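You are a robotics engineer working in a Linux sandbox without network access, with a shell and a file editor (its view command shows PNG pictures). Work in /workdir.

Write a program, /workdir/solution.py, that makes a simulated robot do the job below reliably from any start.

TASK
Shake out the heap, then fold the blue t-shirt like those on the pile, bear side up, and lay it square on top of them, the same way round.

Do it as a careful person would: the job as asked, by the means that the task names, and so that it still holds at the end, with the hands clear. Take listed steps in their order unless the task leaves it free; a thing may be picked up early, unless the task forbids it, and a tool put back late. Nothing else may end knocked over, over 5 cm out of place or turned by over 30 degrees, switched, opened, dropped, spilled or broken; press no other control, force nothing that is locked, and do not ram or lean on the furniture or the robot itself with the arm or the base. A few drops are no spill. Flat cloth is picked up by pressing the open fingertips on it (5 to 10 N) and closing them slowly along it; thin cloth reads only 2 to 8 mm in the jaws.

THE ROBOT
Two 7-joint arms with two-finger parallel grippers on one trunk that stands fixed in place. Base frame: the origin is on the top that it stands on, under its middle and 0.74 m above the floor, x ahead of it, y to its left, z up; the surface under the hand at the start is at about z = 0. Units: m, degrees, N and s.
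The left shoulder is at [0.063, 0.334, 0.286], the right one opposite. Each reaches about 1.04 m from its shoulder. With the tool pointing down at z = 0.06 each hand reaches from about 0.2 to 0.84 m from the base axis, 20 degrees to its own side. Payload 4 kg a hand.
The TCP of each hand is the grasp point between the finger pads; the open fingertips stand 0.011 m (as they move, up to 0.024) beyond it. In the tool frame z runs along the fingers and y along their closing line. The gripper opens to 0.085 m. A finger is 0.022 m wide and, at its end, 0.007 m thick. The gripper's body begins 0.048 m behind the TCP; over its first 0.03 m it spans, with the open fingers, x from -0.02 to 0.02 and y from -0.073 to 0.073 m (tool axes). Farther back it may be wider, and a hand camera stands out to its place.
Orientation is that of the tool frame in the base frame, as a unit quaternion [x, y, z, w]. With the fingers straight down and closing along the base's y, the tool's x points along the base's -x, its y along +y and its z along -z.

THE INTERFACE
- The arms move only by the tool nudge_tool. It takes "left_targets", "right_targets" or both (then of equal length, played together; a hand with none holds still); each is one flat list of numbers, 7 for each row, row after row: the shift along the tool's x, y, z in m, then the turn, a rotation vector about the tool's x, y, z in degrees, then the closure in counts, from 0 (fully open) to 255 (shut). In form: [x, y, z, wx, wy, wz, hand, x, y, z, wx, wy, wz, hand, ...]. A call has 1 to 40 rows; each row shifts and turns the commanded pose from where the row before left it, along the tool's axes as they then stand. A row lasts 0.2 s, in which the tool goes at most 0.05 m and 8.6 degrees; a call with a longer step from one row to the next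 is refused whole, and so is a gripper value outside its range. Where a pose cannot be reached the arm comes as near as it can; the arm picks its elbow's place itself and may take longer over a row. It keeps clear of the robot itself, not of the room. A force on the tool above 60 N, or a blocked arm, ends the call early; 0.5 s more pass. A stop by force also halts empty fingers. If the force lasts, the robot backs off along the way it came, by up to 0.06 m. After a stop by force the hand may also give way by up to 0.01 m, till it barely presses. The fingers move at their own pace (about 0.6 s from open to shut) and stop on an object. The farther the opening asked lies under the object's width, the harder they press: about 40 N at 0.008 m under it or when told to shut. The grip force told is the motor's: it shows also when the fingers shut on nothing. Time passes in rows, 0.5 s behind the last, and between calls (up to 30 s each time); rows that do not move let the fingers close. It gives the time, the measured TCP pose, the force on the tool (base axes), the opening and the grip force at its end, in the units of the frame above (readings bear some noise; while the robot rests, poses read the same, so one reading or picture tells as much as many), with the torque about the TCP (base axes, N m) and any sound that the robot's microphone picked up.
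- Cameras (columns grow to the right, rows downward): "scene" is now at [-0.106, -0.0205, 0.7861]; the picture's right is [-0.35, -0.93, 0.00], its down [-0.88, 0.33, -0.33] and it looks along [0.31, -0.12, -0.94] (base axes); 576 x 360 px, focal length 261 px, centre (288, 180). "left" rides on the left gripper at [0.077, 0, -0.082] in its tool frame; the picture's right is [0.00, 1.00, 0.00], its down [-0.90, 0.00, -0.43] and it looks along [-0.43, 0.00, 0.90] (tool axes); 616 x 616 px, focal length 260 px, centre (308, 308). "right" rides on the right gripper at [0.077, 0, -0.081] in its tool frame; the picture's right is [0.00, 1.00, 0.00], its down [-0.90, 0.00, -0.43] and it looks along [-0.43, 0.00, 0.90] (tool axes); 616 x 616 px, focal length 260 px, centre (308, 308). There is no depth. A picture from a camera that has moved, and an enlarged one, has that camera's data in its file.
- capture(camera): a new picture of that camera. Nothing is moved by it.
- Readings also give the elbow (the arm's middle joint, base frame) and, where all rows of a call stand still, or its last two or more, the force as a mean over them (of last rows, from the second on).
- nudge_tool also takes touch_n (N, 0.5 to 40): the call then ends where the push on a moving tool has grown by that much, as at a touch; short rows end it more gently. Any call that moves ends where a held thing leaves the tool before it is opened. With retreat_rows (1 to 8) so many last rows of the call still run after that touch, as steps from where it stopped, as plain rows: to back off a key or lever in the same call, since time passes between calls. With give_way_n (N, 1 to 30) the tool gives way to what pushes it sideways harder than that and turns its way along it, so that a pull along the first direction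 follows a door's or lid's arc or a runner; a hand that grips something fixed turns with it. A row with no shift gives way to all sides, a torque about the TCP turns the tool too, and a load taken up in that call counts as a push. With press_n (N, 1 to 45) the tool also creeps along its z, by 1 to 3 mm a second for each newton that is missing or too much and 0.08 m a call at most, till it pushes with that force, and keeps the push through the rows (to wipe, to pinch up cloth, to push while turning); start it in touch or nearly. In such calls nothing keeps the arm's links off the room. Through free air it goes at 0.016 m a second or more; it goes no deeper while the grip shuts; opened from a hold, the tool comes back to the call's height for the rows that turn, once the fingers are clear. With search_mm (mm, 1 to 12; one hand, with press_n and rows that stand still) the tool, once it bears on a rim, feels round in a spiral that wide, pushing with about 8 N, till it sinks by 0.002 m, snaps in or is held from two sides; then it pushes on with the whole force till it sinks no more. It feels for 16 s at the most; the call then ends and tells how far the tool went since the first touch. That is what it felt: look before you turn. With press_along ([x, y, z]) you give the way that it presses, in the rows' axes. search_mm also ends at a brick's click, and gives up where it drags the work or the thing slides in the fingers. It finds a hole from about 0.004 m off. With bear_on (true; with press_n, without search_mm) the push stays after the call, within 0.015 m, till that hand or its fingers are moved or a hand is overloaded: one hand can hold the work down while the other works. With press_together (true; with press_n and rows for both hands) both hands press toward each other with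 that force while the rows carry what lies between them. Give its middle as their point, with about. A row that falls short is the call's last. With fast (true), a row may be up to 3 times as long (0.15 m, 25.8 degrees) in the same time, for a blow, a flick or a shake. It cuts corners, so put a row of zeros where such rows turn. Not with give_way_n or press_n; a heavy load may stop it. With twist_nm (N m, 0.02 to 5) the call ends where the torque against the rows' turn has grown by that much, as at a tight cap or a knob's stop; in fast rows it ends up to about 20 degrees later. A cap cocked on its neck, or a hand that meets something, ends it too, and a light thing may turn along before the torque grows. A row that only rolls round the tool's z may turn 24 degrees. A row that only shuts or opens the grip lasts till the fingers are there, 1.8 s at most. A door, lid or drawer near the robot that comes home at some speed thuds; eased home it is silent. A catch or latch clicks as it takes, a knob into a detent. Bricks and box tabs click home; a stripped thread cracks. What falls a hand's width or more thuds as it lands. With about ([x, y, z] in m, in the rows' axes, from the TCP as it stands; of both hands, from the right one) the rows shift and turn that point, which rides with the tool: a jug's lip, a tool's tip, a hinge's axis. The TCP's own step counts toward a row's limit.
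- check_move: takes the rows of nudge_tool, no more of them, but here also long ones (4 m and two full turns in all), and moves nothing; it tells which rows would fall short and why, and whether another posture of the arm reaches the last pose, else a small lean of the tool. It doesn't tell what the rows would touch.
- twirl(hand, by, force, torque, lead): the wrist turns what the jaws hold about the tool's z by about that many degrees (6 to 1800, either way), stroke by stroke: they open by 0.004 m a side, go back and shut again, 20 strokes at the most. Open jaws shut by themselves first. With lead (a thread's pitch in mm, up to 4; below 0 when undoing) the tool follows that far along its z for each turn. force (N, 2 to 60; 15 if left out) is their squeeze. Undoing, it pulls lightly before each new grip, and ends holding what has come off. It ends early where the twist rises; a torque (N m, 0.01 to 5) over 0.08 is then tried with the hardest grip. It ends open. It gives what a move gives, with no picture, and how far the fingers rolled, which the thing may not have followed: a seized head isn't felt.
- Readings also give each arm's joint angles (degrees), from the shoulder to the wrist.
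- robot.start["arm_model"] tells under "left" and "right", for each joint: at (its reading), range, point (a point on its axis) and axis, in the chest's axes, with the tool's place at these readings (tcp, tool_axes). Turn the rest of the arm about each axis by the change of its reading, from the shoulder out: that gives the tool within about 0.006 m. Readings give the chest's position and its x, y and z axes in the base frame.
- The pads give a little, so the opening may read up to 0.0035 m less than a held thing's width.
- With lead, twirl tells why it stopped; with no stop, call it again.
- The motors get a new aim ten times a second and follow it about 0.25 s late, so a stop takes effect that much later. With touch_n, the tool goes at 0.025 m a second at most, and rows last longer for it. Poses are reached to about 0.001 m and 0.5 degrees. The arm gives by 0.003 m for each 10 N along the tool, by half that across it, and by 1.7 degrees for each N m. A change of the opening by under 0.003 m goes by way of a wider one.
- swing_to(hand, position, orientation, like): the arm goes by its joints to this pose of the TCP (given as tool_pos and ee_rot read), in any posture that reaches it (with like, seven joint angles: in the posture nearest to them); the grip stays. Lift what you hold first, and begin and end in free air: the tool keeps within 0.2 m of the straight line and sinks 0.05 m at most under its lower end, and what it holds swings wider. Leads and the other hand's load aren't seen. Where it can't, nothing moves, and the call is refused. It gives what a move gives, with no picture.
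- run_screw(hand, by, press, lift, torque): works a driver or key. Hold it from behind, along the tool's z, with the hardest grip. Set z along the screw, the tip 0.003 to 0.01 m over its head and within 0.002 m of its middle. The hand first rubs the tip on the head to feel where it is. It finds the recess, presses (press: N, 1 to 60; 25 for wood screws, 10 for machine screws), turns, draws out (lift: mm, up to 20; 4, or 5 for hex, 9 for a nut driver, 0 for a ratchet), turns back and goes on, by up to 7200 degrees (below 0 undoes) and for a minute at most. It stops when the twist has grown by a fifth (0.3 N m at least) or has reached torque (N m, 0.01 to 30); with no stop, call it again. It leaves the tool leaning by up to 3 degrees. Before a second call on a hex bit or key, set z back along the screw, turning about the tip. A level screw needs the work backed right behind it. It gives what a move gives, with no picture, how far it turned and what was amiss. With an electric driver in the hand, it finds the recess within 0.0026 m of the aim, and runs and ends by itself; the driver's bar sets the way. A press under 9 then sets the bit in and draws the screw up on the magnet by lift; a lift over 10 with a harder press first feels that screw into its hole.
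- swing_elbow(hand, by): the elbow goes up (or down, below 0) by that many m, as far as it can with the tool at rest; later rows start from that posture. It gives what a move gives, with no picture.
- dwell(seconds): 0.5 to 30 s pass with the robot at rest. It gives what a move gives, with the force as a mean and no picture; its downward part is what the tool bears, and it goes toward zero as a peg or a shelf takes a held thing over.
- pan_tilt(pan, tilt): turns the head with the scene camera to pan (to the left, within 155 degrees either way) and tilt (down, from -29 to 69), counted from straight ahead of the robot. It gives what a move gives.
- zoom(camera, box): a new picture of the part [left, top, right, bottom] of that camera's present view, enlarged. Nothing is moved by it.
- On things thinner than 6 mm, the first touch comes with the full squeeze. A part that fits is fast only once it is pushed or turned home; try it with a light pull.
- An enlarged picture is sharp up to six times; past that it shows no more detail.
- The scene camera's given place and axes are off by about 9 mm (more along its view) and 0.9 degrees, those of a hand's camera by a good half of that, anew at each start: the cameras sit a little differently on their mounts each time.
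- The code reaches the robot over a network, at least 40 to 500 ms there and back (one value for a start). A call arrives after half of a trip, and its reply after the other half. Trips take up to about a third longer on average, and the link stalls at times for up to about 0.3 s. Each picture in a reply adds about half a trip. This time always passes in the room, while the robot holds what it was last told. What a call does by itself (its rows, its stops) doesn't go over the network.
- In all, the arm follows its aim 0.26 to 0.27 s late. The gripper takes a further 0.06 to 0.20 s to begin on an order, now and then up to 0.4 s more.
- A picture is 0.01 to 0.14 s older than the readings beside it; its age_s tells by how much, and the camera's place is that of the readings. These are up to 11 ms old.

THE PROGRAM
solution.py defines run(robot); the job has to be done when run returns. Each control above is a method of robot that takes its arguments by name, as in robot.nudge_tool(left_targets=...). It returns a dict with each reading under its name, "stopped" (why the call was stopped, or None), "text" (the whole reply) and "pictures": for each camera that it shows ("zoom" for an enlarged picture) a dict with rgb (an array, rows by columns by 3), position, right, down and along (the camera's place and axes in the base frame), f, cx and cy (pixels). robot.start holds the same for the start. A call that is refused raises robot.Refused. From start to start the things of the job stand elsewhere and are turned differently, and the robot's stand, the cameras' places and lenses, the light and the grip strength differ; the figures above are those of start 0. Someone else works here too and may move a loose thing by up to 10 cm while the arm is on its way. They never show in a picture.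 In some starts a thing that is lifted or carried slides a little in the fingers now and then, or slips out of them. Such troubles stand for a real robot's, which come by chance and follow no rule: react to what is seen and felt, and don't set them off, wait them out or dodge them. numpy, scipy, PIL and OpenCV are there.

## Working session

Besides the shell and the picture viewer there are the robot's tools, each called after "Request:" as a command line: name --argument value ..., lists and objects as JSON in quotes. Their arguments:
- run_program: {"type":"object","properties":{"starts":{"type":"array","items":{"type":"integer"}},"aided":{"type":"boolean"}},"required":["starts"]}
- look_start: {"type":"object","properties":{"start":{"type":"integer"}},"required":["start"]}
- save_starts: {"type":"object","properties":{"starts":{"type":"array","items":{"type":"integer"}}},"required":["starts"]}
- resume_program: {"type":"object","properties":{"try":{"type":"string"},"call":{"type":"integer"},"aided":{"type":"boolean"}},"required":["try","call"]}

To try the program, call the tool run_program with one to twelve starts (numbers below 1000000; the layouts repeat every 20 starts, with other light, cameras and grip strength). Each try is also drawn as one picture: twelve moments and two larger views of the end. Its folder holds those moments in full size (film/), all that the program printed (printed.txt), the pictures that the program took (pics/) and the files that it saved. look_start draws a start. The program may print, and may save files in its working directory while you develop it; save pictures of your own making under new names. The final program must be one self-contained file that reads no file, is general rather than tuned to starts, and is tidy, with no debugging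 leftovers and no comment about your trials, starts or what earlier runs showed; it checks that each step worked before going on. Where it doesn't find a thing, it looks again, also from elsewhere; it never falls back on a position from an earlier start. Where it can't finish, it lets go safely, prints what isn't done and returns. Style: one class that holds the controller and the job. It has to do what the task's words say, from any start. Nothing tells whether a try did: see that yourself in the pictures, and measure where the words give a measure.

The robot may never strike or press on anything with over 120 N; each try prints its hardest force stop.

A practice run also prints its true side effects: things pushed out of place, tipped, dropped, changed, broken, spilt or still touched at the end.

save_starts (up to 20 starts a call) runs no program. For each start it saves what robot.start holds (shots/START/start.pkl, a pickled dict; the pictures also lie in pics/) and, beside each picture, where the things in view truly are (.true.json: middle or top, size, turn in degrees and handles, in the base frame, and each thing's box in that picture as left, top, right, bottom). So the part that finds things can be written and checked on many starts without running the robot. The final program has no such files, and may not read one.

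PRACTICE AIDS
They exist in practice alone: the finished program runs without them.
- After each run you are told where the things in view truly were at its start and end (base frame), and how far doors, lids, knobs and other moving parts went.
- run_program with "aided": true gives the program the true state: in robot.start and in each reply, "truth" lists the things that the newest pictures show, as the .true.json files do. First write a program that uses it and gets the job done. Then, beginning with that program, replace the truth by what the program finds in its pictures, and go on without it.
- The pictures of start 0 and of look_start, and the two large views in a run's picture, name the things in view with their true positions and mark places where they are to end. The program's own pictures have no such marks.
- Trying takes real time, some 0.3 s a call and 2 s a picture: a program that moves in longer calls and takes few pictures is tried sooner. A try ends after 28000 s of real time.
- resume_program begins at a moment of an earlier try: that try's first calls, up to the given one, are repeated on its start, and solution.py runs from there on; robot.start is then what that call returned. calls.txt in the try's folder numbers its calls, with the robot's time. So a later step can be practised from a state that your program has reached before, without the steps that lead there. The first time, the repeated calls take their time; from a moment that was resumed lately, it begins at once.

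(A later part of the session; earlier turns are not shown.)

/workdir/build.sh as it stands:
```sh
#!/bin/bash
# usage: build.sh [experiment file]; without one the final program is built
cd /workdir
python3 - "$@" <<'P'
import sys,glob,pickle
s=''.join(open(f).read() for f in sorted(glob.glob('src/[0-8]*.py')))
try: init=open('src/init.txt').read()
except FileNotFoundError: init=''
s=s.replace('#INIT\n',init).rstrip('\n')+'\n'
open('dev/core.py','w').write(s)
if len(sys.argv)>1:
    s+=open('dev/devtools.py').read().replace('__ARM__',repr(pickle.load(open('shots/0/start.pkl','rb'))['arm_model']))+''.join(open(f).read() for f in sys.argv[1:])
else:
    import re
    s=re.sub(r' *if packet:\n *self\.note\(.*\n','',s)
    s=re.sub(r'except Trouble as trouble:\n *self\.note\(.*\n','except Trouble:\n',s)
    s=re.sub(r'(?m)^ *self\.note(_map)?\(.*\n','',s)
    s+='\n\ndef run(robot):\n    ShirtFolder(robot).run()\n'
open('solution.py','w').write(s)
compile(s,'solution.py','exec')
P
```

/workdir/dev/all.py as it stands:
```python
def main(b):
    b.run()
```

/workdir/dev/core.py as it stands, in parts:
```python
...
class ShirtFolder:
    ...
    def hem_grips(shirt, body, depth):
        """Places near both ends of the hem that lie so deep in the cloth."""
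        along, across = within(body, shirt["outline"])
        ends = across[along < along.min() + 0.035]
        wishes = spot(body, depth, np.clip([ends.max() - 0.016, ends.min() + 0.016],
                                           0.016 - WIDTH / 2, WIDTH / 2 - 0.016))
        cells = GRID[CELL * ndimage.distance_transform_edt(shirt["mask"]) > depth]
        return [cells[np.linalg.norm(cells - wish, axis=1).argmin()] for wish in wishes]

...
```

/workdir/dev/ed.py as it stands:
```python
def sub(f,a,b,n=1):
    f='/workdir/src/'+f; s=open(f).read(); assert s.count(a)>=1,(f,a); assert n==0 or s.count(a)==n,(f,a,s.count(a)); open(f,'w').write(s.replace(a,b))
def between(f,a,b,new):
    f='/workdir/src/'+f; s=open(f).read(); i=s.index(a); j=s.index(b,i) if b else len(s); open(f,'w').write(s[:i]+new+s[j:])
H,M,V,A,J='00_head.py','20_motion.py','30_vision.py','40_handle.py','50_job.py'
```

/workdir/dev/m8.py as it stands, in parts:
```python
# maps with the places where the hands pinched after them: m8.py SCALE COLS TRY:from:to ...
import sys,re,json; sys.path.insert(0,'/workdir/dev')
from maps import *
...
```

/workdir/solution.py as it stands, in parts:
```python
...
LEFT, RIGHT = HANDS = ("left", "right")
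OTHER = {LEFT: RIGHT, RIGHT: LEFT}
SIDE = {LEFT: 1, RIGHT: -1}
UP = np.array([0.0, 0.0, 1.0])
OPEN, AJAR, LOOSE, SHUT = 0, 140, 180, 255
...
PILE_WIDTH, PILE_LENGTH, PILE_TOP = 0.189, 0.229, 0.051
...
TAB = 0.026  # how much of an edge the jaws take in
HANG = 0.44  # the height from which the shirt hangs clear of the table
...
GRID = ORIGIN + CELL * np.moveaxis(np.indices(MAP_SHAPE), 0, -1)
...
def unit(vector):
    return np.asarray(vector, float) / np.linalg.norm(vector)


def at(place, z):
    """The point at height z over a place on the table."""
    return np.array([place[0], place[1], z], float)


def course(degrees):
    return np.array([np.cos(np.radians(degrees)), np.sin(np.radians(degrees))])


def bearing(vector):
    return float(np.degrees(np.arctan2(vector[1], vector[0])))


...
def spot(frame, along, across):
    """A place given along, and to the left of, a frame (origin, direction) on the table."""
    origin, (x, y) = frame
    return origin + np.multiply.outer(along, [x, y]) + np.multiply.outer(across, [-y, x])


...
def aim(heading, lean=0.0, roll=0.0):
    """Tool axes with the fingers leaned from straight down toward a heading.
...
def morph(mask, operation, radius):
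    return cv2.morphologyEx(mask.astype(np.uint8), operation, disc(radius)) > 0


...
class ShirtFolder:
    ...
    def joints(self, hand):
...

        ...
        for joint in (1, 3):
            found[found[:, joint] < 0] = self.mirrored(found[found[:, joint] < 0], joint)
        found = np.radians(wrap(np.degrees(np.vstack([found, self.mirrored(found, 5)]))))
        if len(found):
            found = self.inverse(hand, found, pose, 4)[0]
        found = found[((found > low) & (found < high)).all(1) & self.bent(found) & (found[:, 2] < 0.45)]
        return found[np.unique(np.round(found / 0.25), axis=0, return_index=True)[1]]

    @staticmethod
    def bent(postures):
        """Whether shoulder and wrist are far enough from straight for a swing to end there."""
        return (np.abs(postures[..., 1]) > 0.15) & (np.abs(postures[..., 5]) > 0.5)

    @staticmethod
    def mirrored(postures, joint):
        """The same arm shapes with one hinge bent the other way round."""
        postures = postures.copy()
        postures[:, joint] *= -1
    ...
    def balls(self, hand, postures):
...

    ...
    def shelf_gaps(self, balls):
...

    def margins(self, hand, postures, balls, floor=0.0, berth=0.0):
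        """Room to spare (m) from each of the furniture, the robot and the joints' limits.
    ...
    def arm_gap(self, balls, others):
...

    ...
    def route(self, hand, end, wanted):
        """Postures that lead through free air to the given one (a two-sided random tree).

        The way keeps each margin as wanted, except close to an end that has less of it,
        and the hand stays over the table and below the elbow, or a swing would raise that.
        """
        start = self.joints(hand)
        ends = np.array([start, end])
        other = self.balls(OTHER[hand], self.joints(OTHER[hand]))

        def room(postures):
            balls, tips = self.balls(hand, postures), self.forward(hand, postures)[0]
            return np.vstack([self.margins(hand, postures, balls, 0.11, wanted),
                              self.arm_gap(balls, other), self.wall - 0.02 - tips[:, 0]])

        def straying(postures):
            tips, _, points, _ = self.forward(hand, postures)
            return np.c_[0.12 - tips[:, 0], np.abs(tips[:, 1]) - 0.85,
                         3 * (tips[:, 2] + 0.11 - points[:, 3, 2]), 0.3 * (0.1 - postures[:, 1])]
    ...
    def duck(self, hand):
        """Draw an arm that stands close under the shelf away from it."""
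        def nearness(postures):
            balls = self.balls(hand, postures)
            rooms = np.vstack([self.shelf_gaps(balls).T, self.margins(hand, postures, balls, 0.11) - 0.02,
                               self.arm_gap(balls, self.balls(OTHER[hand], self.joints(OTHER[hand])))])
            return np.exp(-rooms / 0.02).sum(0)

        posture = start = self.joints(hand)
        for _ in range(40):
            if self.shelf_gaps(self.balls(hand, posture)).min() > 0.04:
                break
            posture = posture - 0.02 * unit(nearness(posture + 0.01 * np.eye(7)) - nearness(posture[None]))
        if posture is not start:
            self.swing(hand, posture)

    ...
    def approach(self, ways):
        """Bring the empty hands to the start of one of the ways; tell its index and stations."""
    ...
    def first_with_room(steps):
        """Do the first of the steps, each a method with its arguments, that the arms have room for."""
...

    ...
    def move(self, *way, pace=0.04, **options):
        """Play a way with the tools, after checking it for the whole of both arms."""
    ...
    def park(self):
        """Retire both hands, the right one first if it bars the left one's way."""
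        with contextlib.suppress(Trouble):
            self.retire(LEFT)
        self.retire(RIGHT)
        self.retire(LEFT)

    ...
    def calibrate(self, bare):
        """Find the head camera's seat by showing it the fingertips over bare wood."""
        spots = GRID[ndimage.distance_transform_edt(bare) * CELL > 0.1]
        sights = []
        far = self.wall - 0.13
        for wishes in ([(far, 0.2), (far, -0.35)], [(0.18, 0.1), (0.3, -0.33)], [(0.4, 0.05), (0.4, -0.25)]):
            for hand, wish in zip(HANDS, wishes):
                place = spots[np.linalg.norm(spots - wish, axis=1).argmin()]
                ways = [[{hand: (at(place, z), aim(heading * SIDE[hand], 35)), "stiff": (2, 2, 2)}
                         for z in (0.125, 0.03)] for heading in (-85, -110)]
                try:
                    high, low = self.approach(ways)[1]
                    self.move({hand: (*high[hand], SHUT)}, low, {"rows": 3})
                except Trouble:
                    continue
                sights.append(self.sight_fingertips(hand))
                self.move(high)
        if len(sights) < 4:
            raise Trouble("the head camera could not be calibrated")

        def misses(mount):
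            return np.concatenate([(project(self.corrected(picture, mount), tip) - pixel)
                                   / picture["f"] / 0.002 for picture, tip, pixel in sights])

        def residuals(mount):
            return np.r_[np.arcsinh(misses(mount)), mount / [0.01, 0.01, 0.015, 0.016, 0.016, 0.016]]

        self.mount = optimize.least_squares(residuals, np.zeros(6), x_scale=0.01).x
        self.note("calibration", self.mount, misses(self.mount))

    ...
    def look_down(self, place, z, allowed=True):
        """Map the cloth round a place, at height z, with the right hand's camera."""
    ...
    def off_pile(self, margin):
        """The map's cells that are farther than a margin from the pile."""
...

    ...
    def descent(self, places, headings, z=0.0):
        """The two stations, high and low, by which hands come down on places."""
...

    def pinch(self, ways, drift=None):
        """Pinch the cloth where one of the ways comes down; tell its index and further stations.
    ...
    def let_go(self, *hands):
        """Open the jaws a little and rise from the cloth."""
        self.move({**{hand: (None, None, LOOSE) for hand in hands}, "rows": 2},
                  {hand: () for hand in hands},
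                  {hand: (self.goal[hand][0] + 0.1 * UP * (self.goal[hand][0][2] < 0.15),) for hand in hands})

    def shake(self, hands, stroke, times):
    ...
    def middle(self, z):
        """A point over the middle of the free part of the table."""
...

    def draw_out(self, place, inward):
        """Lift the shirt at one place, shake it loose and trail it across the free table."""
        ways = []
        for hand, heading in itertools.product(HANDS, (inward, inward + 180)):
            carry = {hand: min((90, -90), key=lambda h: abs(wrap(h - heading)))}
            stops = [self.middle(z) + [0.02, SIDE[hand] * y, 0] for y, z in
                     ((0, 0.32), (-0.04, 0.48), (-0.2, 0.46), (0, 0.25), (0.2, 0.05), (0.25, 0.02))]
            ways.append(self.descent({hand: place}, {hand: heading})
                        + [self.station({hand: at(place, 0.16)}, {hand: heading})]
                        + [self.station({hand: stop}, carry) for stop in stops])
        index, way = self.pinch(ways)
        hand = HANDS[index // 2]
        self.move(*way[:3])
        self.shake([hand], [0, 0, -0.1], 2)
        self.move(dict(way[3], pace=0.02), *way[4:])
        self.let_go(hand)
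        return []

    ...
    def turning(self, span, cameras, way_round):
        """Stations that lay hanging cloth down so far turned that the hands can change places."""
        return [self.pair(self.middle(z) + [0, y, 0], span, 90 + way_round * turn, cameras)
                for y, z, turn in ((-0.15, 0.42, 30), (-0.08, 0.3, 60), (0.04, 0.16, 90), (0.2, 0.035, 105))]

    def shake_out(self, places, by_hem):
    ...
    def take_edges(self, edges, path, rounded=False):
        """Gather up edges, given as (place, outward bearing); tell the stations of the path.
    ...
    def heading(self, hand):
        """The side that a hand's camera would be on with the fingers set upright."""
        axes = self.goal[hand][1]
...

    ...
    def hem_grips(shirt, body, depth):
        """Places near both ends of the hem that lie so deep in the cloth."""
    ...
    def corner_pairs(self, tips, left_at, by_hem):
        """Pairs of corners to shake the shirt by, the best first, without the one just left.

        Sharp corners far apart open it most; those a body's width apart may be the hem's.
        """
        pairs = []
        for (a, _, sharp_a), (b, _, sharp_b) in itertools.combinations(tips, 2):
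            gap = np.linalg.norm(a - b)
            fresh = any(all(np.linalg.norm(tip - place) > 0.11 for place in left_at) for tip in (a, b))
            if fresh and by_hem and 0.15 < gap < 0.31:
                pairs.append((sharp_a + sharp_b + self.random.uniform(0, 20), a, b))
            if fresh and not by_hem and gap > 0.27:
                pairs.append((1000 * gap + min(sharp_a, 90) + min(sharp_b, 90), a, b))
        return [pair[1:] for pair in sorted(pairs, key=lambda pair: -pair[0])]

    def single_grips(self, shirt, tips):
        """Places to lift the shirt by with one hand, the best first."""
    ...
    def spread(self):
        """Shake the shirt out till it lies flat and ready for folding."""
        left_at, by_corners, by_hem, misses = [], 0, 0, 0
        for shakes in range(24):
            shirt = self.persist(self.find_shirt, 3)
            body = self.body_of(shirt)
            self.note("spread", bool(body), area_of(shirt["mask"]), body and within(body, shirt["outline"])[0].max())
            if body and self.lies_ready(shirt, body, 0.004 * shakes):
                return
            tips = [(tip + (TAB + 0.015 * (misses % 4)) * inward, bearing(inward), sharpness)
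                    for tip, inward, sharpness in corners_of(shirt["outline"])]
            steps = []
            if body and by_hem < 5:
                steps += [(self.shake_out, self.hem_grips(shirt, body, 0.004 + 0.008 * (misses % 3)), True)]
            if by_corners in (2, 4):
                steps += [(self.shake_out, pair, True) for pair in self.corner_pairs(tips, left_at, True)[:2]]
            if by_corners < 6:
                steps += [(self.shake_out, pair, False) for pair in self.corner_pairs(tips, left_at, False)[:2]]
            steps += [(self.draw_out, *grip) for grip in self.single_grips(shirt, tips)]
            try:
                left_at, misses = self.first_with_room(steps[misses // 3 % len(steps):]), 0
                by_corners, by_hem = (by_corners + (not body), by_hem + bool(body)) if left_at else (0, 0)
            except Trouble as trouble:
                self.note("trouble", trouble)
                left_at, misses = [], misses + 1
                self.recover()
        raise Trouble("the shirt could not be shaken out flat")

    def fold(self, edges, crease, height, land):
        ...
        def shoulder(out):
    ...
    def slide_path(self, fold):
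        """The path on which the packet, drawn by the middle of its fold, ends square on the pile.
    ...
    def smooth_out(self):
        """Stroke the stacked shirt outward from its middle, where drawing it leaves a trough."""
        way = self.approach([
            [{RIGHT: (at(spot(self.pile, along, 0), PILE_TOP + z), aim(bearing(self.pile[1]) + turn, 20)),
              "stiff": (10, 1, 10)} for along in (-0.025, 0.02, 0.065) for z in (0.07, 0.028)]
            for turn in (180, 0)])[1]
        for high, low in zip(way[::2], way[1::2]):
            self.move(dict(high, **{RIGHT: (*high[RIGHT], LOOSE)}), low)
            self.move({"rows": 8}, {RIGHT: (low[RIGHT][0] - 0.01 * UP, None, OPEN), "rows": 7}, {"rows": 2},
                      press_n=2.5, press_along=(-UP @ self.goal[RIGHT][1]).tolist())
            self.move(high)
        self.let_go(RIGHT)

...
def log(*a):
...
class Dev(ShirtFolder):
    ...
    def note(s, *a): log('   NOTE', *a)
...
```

View /workdir/pics/a.png

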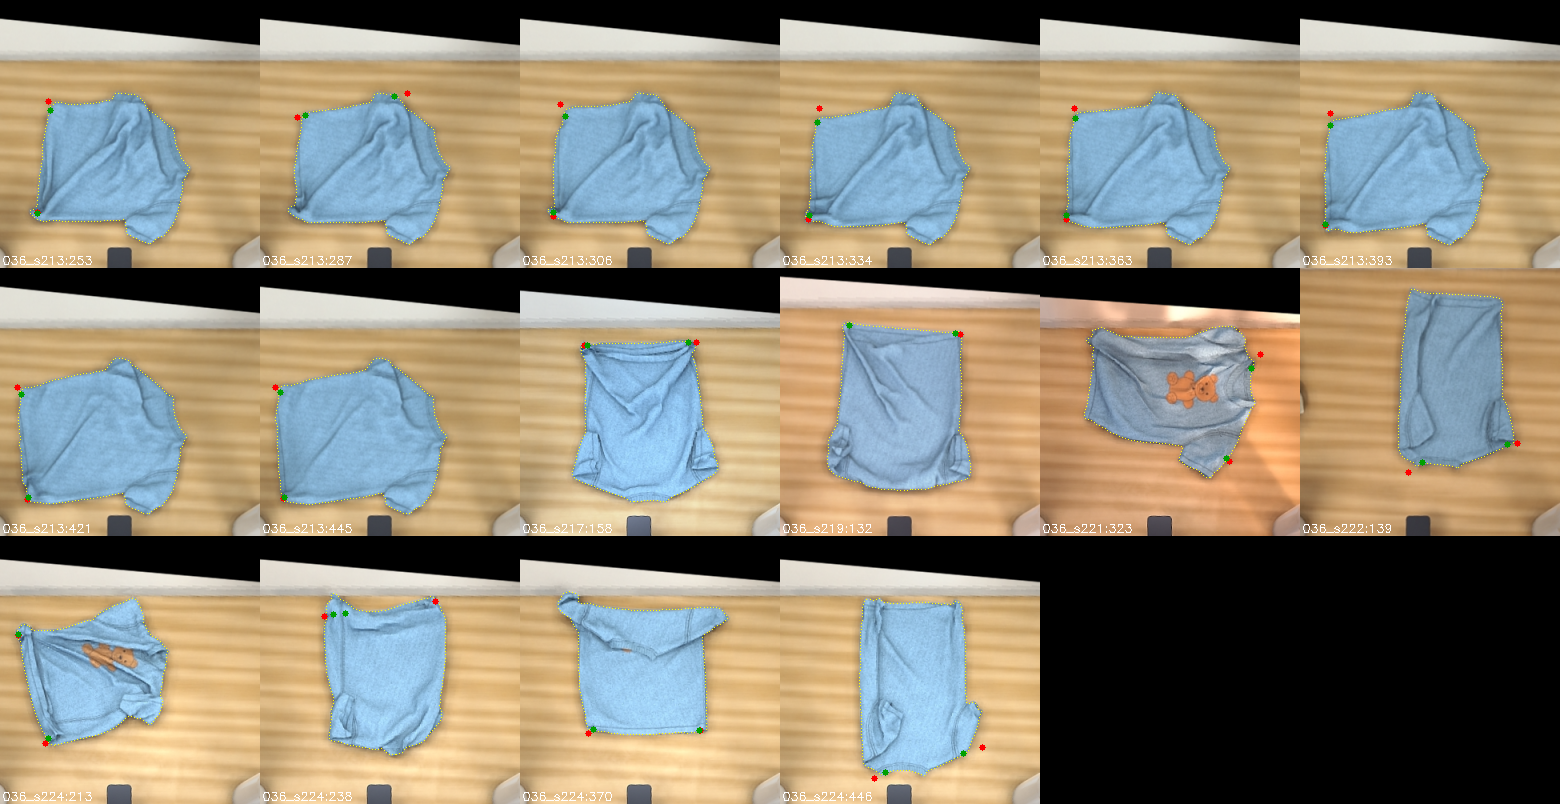

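```bash
cd /workdir && python3 - <<'E'
import sys; sys.path.insert(0,'/workdir/dev')
from ed import *
sub(J,"ends = across[along < along.min() + 0.035]","ends = across[along < 0.03]")
E
./build.sh dev/all.py; cat dev/notes.sh; grep -E "NOTE|STOP" runs/036_start224/log.txt | cut -c1-150; python3 dev/m8.py 0.7 6 036_start224:0:999
```

```text
#!/bin/bash
# notes, stops and pinch widths of all tries of a run
for d in /workdir/runs/$1_start*; do echo "== $(basename $d)"; python3 - $d "${2:-.}" <<'P'
import sys,re
out=[];n=0
for l in open(sys.argv[1]+'/log.txt'):
    m=re.match(r'\[(\d+)\]',l)
    if m: n=m.group(1)
    if 'NOTE' in l:
        t=re.sub(r'np.float\d+','',l.split('NOTE')[1].strip()); t=re.sub(r'(\d\.\d{3})\d+',r'\1',t); t=re.sub(r'\s+',' ',t)
        if t.startswith('calibration'): t='cal %.1f'%max(abs(float(x)) for x in t.split('] [')[1].strip(' ]').split())
        out.append(f'{n}:'+t[:110])
    elif 'STOP' in l and 'as was asked' not in l: out.append(f'{n}:STOP '+l.split('STOP')[1][:70])
    elif 'nudge_tool' in l and ' pinch' in l:
        w=[float(x) for x in re.findall(r' w (\S+)',l)]
        if max(w)<0.025: out.append(f'{n}:w'+'/'.join('%.1f'%(1000*x) for x in w))
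print(' | '.join(o for o in out if re.search(sys.argv[2],o)))
P
done
   NOTE lane 0.588 -0.01
   NOTE calibration [ 0.001  0.001  0.033 -0.003 -0.     0.001] [ 0.236  0.043 -0.161 -0.288 -0.161  0.155  0.468 -0.104 -0.328  0.194]
   NOTE pile [ 0.024 -0.587] -19.07556915283203 [0.224 0.186]
   NOTE pile [ 0.023 -0.586] -19.422393798828125 [0.22  0.185]
   NOTE spread False 0.028863999999999997 None
   NOTE spread False 0.059632 None
   NOTE hanging 0.46416533269893306 0.362 0.0
   NOTE spread False 0.10841999999999999 None
   NOTE hanging 0.45857245838713806 0.354 0.0
   NOTE spread True 0.10303599999999999 0.319466936129934
[125] nudge_tool real 33.8 t=291.7 shake_out<first_with_room<spread STOP stopped in row 14 (right hand): the held thing left the tool; the commanded p
   NOTE trouble stopped in row 14 (right hand): the held thing left the tool; the commanded pose is now the measured one
   NOTE spread False 0.028364 None
   NOTE spread False 0.043268 None
   NOTE hanging 0.30000135152921115 0.32 0.001532
   NOTE spread False 0.06812 None
   NOTE hanging 0.3486298215508524 0.3 0.0
   NOTE spread False 0.09124399999999999 None
   NOTE hanging 0.255 0.454 0.008816
   NOTE spread True 0.09465599999999999 0.35722737529664494
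   NOTE hanging 0.27599999999999997 0.498 0.0
   NOTE spread True 0.101724 0.3707386178966465
   NOTE hanging 0.27599999999999997 0.498 0.0
   NOTE spread True 0.106248 0.3810512292109147
   NOTE hanging 0.27599999999999997 0.498 0.0
   NOTE spread True 0.110236 0.39933693239876555
   NOTE hanging 0.27599999999999997 0.464 0.0
   NOTE spread True 0.112092 0.40624807535694807
   NOTE hanging 0.27599999999999997 0.498 0.0
   NOTE spread True 0.112092 0.4094134027382475
   NOTE hanging 0.4221899118622499 0.258 0.0
   NOTE spread False 0.088172 None
   NOTE hanging 0.3673356649737516 0.338 0.0
   NOTE spread True 0.10385599999999999 0.3606695578287261
   NOTE hanging 0.2651599734018245 0.498 0.0
   NOTE spread True 0.121 0.3679571273686557
   NOTE hanging 0.255 0.448 0.0
   NOTE spread True 0.134452 0.43186189111345924
   NOTE sleeves
   NOTE packet [0.386 0.428] -90.0 0.00266
   NOTE sides 0 -0.03969162984180144 0.036790747245713545 0.43190069911801054
   NOTE trouble the right hand holds no cloth
   NOTE packet [0.302 0.436] 90.0 0.0023279999999999998
   NOTE sides 1 -0.005060726390673259 0.04984426534400149 0.4318546134803508
   NOTE sides 2 -0.0003549493255691205 -0.0017700850260192608 0.44019270070069083
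   NOTE packet [0.214 0.195] 2.8608293533325195 0.007756
   NOTE fill 0.9137892462379511
   NOTE pile [ 0.023 -0.586] -19.449394226074215 [0.22  0.186]
   NOTE packet [0.214 0.195] 2.8608293533325195 0.007744
   NOTE packet [0.22  0.207] -21.40484619140625 0.007252
   NOTE stacked -0.04721460177362384 -0.00039438326987455976 5.310384257304204 0.0
```

View /workdir/pics/a.png

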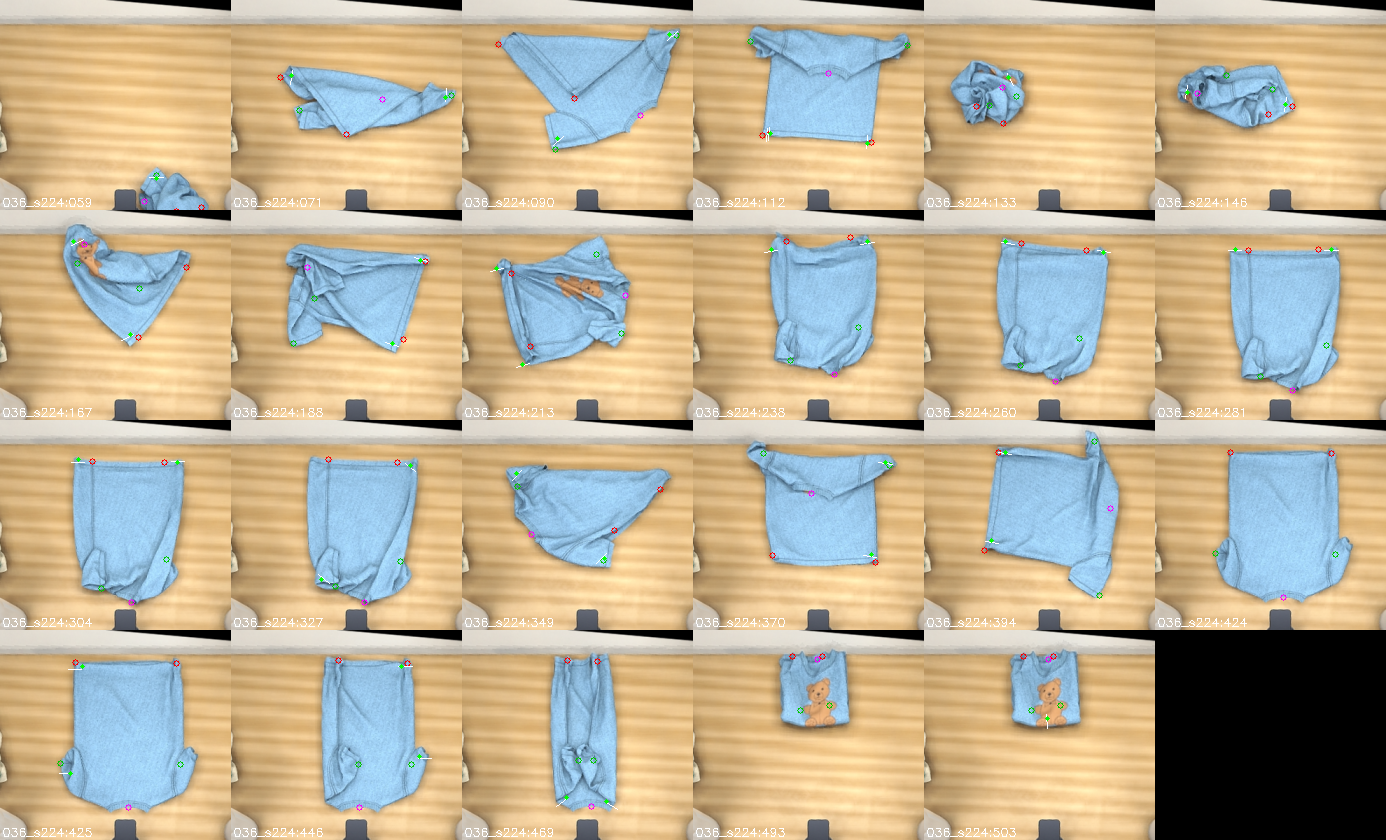

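```bash
cd /workdir && ./build.sh && wc solution.py && awk 'length>104 {print FNR": "length": "$0}' solution.py; ./build.sh dev/all.py; ls runs/036_start212 | head -50; cat runs/036_start212/printed.txt | head; ls runs/036_start212/*.txt
```

```text
 1337  8000 69337 solution.py
413: 106:             rooms = np.vstack([self.shelf_gaps(balls).T, self.margins(hand, postures, balls, 0.11) - 0.02,
421: 107:             posture = posture - 0.02 * unit(nearness(posture + 0.01 * np.eye(7)) - nearness(posture[None]))
511: 107:             return np.hstack([cost.reshape(len(trials), -1) for cost in costs]), rooms.min((1, 2)), results
548: 106:         pairs = [(left[0] + right[0] + (np.maximum(0.02 - self.arm_gap(left[1], right[1]), 0) ** 2).sum(),
555: 105:         starts = [(cost * (1 + rank) + 0.0003 * index, index, postures) for index, way in enumerate(ways)
578: 106:         return index, [dict(station, **{hand: station[hand][:2] for hand in postures}) for station in way]
691: 112:         red, green, blue = np.moveaxis(np.log(cv2.GaussianBlur(rgb.astype(np.float32), (0, 0), 0.8) + 5), -1, 0)
741: 109:         for wishes in ([(far, 0.2), (far, -0.35)], [(0.18, 0.1), (0.3, -0.33)], [(0.4, 0.05), (0.4, -0.25)]):
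792: 106:         """A folded shirt with its size and its frame (middle, way to the collar); None without a bear."""
828: 113:         best = min((optimize.least_squares(misses, guess, loss="soft_l1", f_scale=0.006, x_scale=[0.01, 0.01, 3])
918: 110:                   {hand: (self.goal[hand][0] + 0.1 * UP * (self.goal[hand][0][2] < 0.15),) for hand in hands})
964: 114:         return [self.pair(stop, span, 90, cameras) for stop in (first + 0.055 * UP, *np.linspace(first, last, 5))]
969: 109:                 for y, z, turn in ((-0.15, 0.42, 30), (-0.08, 0.3, 60), (0.04, 0.16, 90), (0.2, 0.035, 105))]
976: 110:         lift = np.linspace([*(left + right) / 2, 0.16, gap - 0.01, facing], [*self.middle(HANG), span, 90], 3)
1006: 112:             starts = {hand: place - (TAB - 0.017) * course(outward) for hand, (place, outward) in edges.items()}
1011: 115:             ways.append([high, low] + [self.station(places, {hand: headings[hand] + turns[hand] for hand in edges})
1025: 110:                 start, end = (place - TAB * course(outward) for place, outward in (edges[hand], landed[hand]))
1034: 113:         self.move({**{hand: (None, None, 205) for hand in outwards}, "rows": 2}, {hand: () for hand in outwards},
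1050: 113:         taken = GRID[morph(~bare, cv2.MORPH_OPEN, 4) & (GRID > 0.22).all(-1) & (GRID[..., 0] < self.wall - 0.05)]
1062: 108:                 self.move(*(self.station({hand: self.middle(z) + [0, 0.2 * SIDE[hand], 0] for hand in busy},
1063: 109:                                          {hand: self.heading(hand) for hand in busy}) for z in (0.25, 0.03)))
1085: 110:         """Whether the shirt lies at full size, less a share of slack, bear down and neck toward the robot."""
1097: 111:                 depth = ndimage.distance_transform_edt(self.look_down(view, 0.02, self.off_pile(0.04))["mask"])
1104: 106:         stops = at(place, 0.2), at((0.4, -0.45), 0.26), self.middle(0.3), self.middle(0.05) + [0, 0.12, 0]
1164: 108:                 steps += [(self.shake_out, self.hem_grips(shirt, body, 0.004 + 0.008 * (misses % 3)), True)]
1166: 110:                 steps += [(self.shake_out, pair, True) for pair in self.corner_pairs(tips, left_at, True)[:2]]
1168: 112:                 steps += [(self.shake_out, pair, False) for pair in self.corner_pairs(tips, left_at, False)[:2]]
1172: 106:                 by_corners, by_hem = (by_corners + (not body), by_hem + bool(body)) if left_at else (0, 0)
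1193: 112:         self.first_with_room((self.fold, {hand: (hem, outward + slant), OTHER[hand]: (sleeve, outward + slant)},
1210: 108:             (self.fold, {hand: (shoulder(-out * side), neck - slant * side) for hand, side in SIDE.items()},
1286: 105:         way = self.take_edges({RIGHT: (fold[0], bearing(-fold[1]))}, self.slide_path(fold), rounded=True)
1295: 106:             [{RIGHT: (at(spot(self.pile, along, 0), PILE_TOP + z), aim(bearing(self.pile[1]) + turn, 20)),
1300: 108:             self.move({"rows": 8}, {RIGHT: (low[RIGHT][0] - 0.01 * UP, None, OPEN), "rows": 7}, {"rows": 2},
1313: 113:         if not (-0.08 < along.mean() < 0 and abs(across.mean()) < 0.03 and abs(slant) < 20 and overhang < 0.001):
calls.txt
film
film.png
log.txt
map048.pkl
map052.pkl
map058.pkl
map072.pkl
map092.pkl
map113.pkl
map133.pkl
map156.pkl
map178.pkl
map200.pkl
map201.pkl
map225.pkl
map247.pkl
map271.pkl
map277.pkl
map281.pkl
map309.pkl
pics
printed.txt
solution.py
runs/036_start212/calls.txt
runs/036_start212/log.txt
runs/036_start212/printed.txt
```

```bash
cd /workdir && cat > /tmp/e.py <<'E'
import sys; sys.path.insert(0,'/workdir/dev')
from ed import *
sub(M,'''            rooms = np.vstack([self.shelf_gaps(balls).T, self.margins(hand, postures, balls, 0.11) - 0.02,
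                               self.arm_gap(balls, self.balls(OTHER[hand], self.joints(OTHER[hand])))])
''','''            rooms = np.vstack([self.margins(hand, postures, balls, 0.11) - 0.02,
                               self.shelf_gaps(balls).T, self.arm_gap(balls, other)])
''')
sub(M,'''        posture = start = self.joints(hand)
''','''        other = self.balls(OTHER[hand], self.joints(OTHER[hand]))
        posture = start = self.joints(hand)
''')
sub(M,'''            posture = posture - 0.02 * unit(nearness(posture + 0.01 * np.eye(7)) - nearness(posture[None]))
''','''            slope = nearness(posture + 0.01 * np.eye(7)) - nearness(posture[None])
            posture = posture - 0.02 * unit(slope)
''')
sub(M,'''            return np.hstack([cost.reshape(len(trials), -1) for cost in costs]), rooms.min((1, 2)), results
''','''            costs = np.hstack([cost.reshape(len(trials), -1) for cost in costs])
            return costs, rooms.min((1, 2)), results
''')
sub(M,'''        pairs = [(left[0] + right[0] + (np.maximum(0.02 - self.arm_gap(left[1], right[1]), 0) ** 2).sum(),
                  {**left[2], **right[2]}) for left in picks[LEFT] for right in picks[RIGHT]]
''','''        pairs = []
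        for left, right in itertools.product(picks[LEFT], picks[RIGHT]):
            crowding = (np.maximum(0.02 - self.arm_gap(left[1], right[1]), 0) ** 2).sum()
            pairs.append((left[0] + right[0] + crowding, {**left[2], **right[2]}))
''')
sub(M,'''        starts = [(cost * (1 + rank) + 0.0003 * index, index, postures) for index, way in enumerate(ways)
                  for rank''','''        starts = [(cost * (1 + rank) + 0.0003 * index, index, postures)
                  for index, way in enumerate(ways)
                  for rank''')
sub(M,'''        return index, [dict(station, **{hand: station[hand][:2] for hand in postures}) for station in way]
''','''        return index, [dict(station, **{hand: station[hand][:2] for hand in postures})
                       for station in way]
''')
sub(V,'''        red, green, blue = np.moveaxis(np.log(cv2.GaussianBlur(rgb.astype(np.float32), (0, 0), 0.8) + 5), -1, 0)
''','''        smooth = cv2.GaussianBlur(rgb.astype(np.float32), (0, 0), 0.8)
        red, green, blue = np.moveaxis(np.log(smooth + 5), -1, 0)
''')
sub(V,'''        for wishes in ([(far, 0.2), (far, -0.35)], [(0.18, 0.1), (0.3, -0.33)], [(0.4, 0.05), (0.4, -0.25)]):
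''','''        for wishes in ([(far, 0.2), (far, -0.35)], [(0.18, 0.1), (0.3, -0.33)],
                       [(0.4, 0.05), (0.4, -0.25)]):
''')
sub(V,'''"""A folded shirt with its size and its frame (middle, way to the collar); None without a bear."""''',
'''"""A folded shirt's size and frame (middle, way to the collar); None without a bear."""''')
sub(V,'''        best = min((optimize.least_squares(misses, guess, loss="soft_l1", f_scale=0.006, x_scale=[0.01, 0.01, 3])
                    for guess in guesses), key=lambda fit: fit.cost)
''','''        fits = [optimize.least_squares(misses, guess, loss="soft_l1", f_scale=0.006,
                                       x_scale=[0.01, 0.01, 3]) for guess in guesses]
        best = min(fits, key=lambda fit: fit.cost)
''')
sub(A,'''        self.move({**{hand: (None, None, LOOSE) for hand in hands}, "rows": 2},
                  {hand: () for hand in hands},
                  {hand: (self.goal[hand][0] + 0.1 * UP * (self.goal[hand][0][2] < 0.15),) for hand in hands})
''','''        places = {hand: self.goal[hand][0] for hand in hands}
        self.move({**{hand: (None, None, LOOSE) for hand in hands}, "rows": 2}, {},
                  {hand: (place + 0.1 * UP * (place[2] < 0.15),) for hand, place in places.items()})
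''')
sub(A,'''        return [self.pair(stop, span, 90, cameras) for stop in (first + 0.055 * UP, *np.linspace(first, last, 5))]
''','''        stops = first + 0.055 * UP, *np.linspace(first, last, 5)
        return [self.pair(stop, span, 90, cameras) for stop in stops]
''')
sub(A,'''        return [self.pair(self.middle(z) + [0, y, 0], span, 90 + way_round * turn, cameras)
                for y, z, turn in ((-0.15, 0.42, 30), (-0.08, 0.3, 60), (0.04, 0.16, 90), (0.2, 0.035, 105))]
''','''        stops = (-0.15, 0.42, 30), (-0.08, 0.3, 60), (0.04, 0.16, 90), (0.2, 0.035, 105)
        return [self.pair(self.middle(z) + [0, y, 0], span, 90 + way_round * turn, cameras)
                for y, z, turn in stops]
''')
sub(A,'''        lift = np.linspace([*(left + right) / 2, 0.16, gap - 0.01, facing], [*self.middle(HANG), span, 90], 3)
''','''        lift = np.linspace([*(left + right) / 2, 0.16, gap - 0.01, facing],
                           [*self.middle(HANG), span, 90], 3)
''')
between(A,'''        ways = []
        for sides in itertools.product((90, -90)''','''    @staticmethod
    def arc(''','''        ways, drift = [], 0.017
        starts = {hand: place - (TAB - drift) * course(outward)
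                  for hand, (place, outward) in edges.items()}
        for sides in itertools.product((90, -90), repeat=len(edges)):
            headings = {hand: edges[hand][1] + side for hand, side in zip(edges, sides)}
            high, low = self.descent(starts, headings)
            if rounded:
                high = {hand: (low[hand][0] + at(0.07 * course(outward), 0.07), low[hand][1])
                        for hand, (_, outward) in edges.items()}
            further = [self.station(places, {hand: headings[hand] + turns[hand] for hand in edges})
                       for places, turns in path]
            ways.append([high, low] + further)
        return self.pinch(ways, {hand: -drift * course(edges[hand][1]) for hand in edges})[1]

''')
sub(A,'''                start, end = (place - TAB * course(outward) for place, outward in (edges[hand], landed[hand]))
''','''                start, end = (place - TAB * course(outward)
                              for place, outward in (edges[hand], landed[hand]))
''')
sub(A,'''"rows": 2}, {hand: () for hand in outwards},
''','''"rows": 2}, {},
''')
sub(J,'''        taken = GRID[morph(~bare, cv2.MORPH_OPEN, 4) & (GRID > 0.22).all(-1) & (GRID[..., 0] < self.wall - 0.05)]
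''','''        left_end = (GRID > 0.22).all(-1) & (GRID[..., 0] < self.wall - 0.05)
        taken = GRID[morph(~bare, cv2.MORPH_OPEN, 4) & left_end]
''')
sub(J,'''            with contextlib.suppress(Trouble):
                self.move(*(self.station({hand: self.middle(z) + [0, 0.2 * SIDE[hand], 0] for hand in busy},
                                         {hand: self.heading(hand) for hand in busy}) for z in (0.25, 0.03)))
''','''            headings = {hand: self.heading(hand) for hand in busy}
            stops = [{hand: self.middle(z) + [0, 0.2 * SIDE[hand], 0] for hand in busy}
                     for z in (0.25, 0.03)]
            with contextlib.suppress(Trouble):
                self.move(*(self.station(stop, headings) for stop in stops))
''')
sub(J,'''"""Whether the shirt lies at full size, less a share of slack, bear down and neck toward the robot."""''',
'''"""Whether the shirt lies bear down, neck to the robot, and at full size but for a slack."""''')
sub(J,'''                depth = ndimage.distance_transform_edt(self.look_down(view, 0.02, self.off_pile(0.04))["mask"])
                place = GRID.reshape(-1, 2)[depth.argmax()]
''','''                mask = self.look_down(view, 0.02, self.off_pile(0.04))["mask"]
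                place = GRID.reshape(-1, 2)[ndimage.distance_transform_edt(mask).argmax()]
''')
sub(J,'''        stops = at(place, 0.2), at((0.4, -0.45), 0.26), self.middle(0.3), self.middle(0.05) + [0, 0.12, 0]
''','''        stops = [at(place, 0.2), at((0.4, -0.45), 0.26),
                 self.middle(0.3), self.middle(0.05) + [0, 0.12, 0]]
''')
between(J,'''            if body and by_hem < 5:''','''            except Trouble as trouble:
                self.note("trouble", trouble)
                left_at, misses''','''            if body and by_hem < 5:
                pair = self.hem_grips(shirt, body, 0.004 + 0.008 * (misses % 3))
                steps += [(self.shake_out, pair, True)]
            if by_corners in (2, 4):
                pairs = self.corner_pairs(tips, left_at, True)
                steps += [(self.shake_out, pair, True) for pair in pairs[:2]]
            if by_corners < 6:
                pairs = self.corner_pairs(tips, left_at, False)
                steps += [(self.shake_out, pair, False) for pair in pairs[:2]]
            steps += [(self.draw_out, *grip) for grip in self.single_grips(shirt, tips)]
            try:
                left_at, misses = self.first_with_room(steps[misses // 3 % len(steps):]), 0
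                by_corners = by_corners + (not body) if left_at else 0
                by_hem = by_hem + bool(body) if left_at else 0
''')
sub(J,'''        self.first_with_room((self.fold, {hand: (hem, outward + slant), OTHER[hand]: (sleeve, outward + slant)},
                              crease, 0.3, 0.018) for slant in (0, 15, -15))
''','''        grips = [{hand: (hem, outward + slant), OTHER[hand]: (sleeve, outward + slant)}
                 for slant in (0, 15, -15)]
        self.first_with_room((self.fold, edges, crease, 0.3, 0.018) for edges in grips)
''')
sub(J,'''        self.first_with_room(
            (self.fold, {hand: (shoulder(-out * side), neck - slant * side) for hand, side in SIDE.items()},
             crease, 0.26, 0.024) for out, slant in ((0.078, 55), (0.082, 70), (0.078, 40)))
''','''        grips = [{hand: (shoulder(-out * side), neck - slant * side) for hand, side in SIDE.items()}
                 for out, slant in ((0.078, 55), (0.082, 70), (0.078, 40))]
        self.first_with_room((self.fold, edges, crease, 0.26, 0.024) for edges in grips)
''')
sub(J,'''        way = self.take_edges({RIGHT: (fold[0], bearing(-fold[1]))}, self.slide_path(fold), rounded=True)
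''','''        edge = {RIGHT: (fold[0], bearing(-fold[1]))}
        way = self.take_edges(edge, self.slide_path(fold), rounded=True)
''')
between(J,'''        way = self.approach([
            [{RIGHT: (at(spot(self.pile, along, 0)''','''            self.move(high)
        self.let_go(RIGHT)

    def check_stack''','''        stops = [at(spot(self.pile, along, 0), PILE_TOP + z)
                 for along in (-0.025, 0.02, 0.065) for z in (0.07, 0.028)]
        way = self.approach([[{RIGHT: (stop, aim(bearing(self.pile[1]) + turn, 20)),
                               "stiff": (10, 1, 10)} for stop in stops] for turn in (180, 0)])[1]
        for high, low in zip(way[::2], way[1::2]):
            self.move(dict(high, **{RIGHT: (*high[RIGHT], LOOSE)}), low)
            stroke = {RIGHT: (low[RIGHT][0] - 0.01 * UP, None, OPEN), "rows": 7}
            self.move({"rows": 8}, stroke, {"rows": 2},
                      press_n=2.5, press_along=(-UP @ self.goal[RIGHT][1]).tolist())
''')
sub(J,'''        if not (-0.08 < along.mean() < 0 and abs(across.mean()) < 0.03 and abs(slant) < 20 and overhang < 0.001):
''','''        in_place = -0.08 < along.mean() < 0 and abs(across.mean()) < 0.03
        if not (in_place and abs(slant) < 20 and overhang < 0.001):
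''')
E
python3 /tmp/e.py && ./build.sh && awk 'length>100 {print FNR": "length": "$0}' solution.py; ./build.sh dev/all.py
```

```text
47: 101: FOOT = (GRID[..., 0] < 0.104) & (np.abs(GRID[..., 1]) < np.where(GRID[..., 0] < 0.054, 0.058, 0.036))
265: 104:         found = found[((found > low) & (found < high)).all(1) & self.bent(found) & (found[:, 2] < 0.45)]
390: 104:             reply = self.call("swing_to", hand=hand, position=(place - FINGERTIP * tool[:, 2]).tolist(),
396: 101:             if np.abs(self.balls(hand, self.joints(hand)) - self.balls(hand, posture)).max() > 0.055:
479: 103:         return passed, balls, np.vstack([self.margins(hand, passed, balls), [0.06 - np.array(strain)]])
531: 101:         way = [dict(station, **{hand: (station[hand][0], rotation(leans[pick, k]) @ station[hand][1],
550: 102:             picks[hand] = [(costs[k], balls[:, k], {hand: options[k]}) for k in np.argsort(costs)[:8]]
581: 101:             wanted, real = self.forward(hand, np.array([postures[hand], self.joints(hand)]))[2][:, 3]
589: 103:         """Do the first of the steps, each a method with its arguments, that the arms have room for."""
605: 102:         rows = {hand: self.rows_between([station[hand] for station in way], counts) for hand in hands}
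628: 103:             (rest,), _ = self.inverse(hand, np.radians([[-70.0, 65, -95, 100, 65, 90, 100]]), pose, 20)
641: 103:         """A pose with the fingertips at a place, leaned no more than hand and wrist need to have room.
770: 101:             return np.r_[np.arcsinh(misses(mount)), mount / [0.01, 0.01, 0.015, 0.016, 0.016, 0.016]]
795: 101:         picture = self.close_up([(x, y, 0) for x in (-0.08, self.wall + 0.02) for y in (-0.5, 0.38)])
796: 103:         free = (GRID[..., 0] < self.wall + 0.03) & (np.linalg.norm(GRID - self.pile[0], axis=-1) > 0.2)
822: 101:         depth = CELL * (ndimage.distance_transform_edt(mask) - ndimage.distance_transform_edt(~mask))
873: 102:         return (np.abs(along) > PILE_LENGTH / 2 + margin) | (np.abs(across) > PILE_WIDTH / 2 + margin)
911: 103:                       dict({hand: (places[hand], low[hand][1]) for hand in hands}, stiff=low["stiff"]))
993: 102:             self.descent({LEFT: left, RIGHT: right}, {hand: facing + cameras[hand] for hand in HANDS})
1158: 103:             fresh = any(all(np.linalg.norm(tip - place) > 0.11 for place in left_at) for tip in (a, b))
1230: 104:             return spot(strip, along[np.abs(across - out) < 0.004].max(initial=along.max() - 0.04), out)
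1233: 103:         crease = spot(strip, along.max() - min(PILE_LENGTH + 0.007, to_wall / 2), 0), course(neck + 90)
1290: 103:                  np.array([max(corner[0] + 0.07, 0.32), max(corner[1] + 0.1, self.pile[0][1] + 0.05)]),
1338: 103:         slant = np.degrees(np.arctan2(2 * np.cov(along, across)[0, 1], along.var() - across.var())) / 2
```

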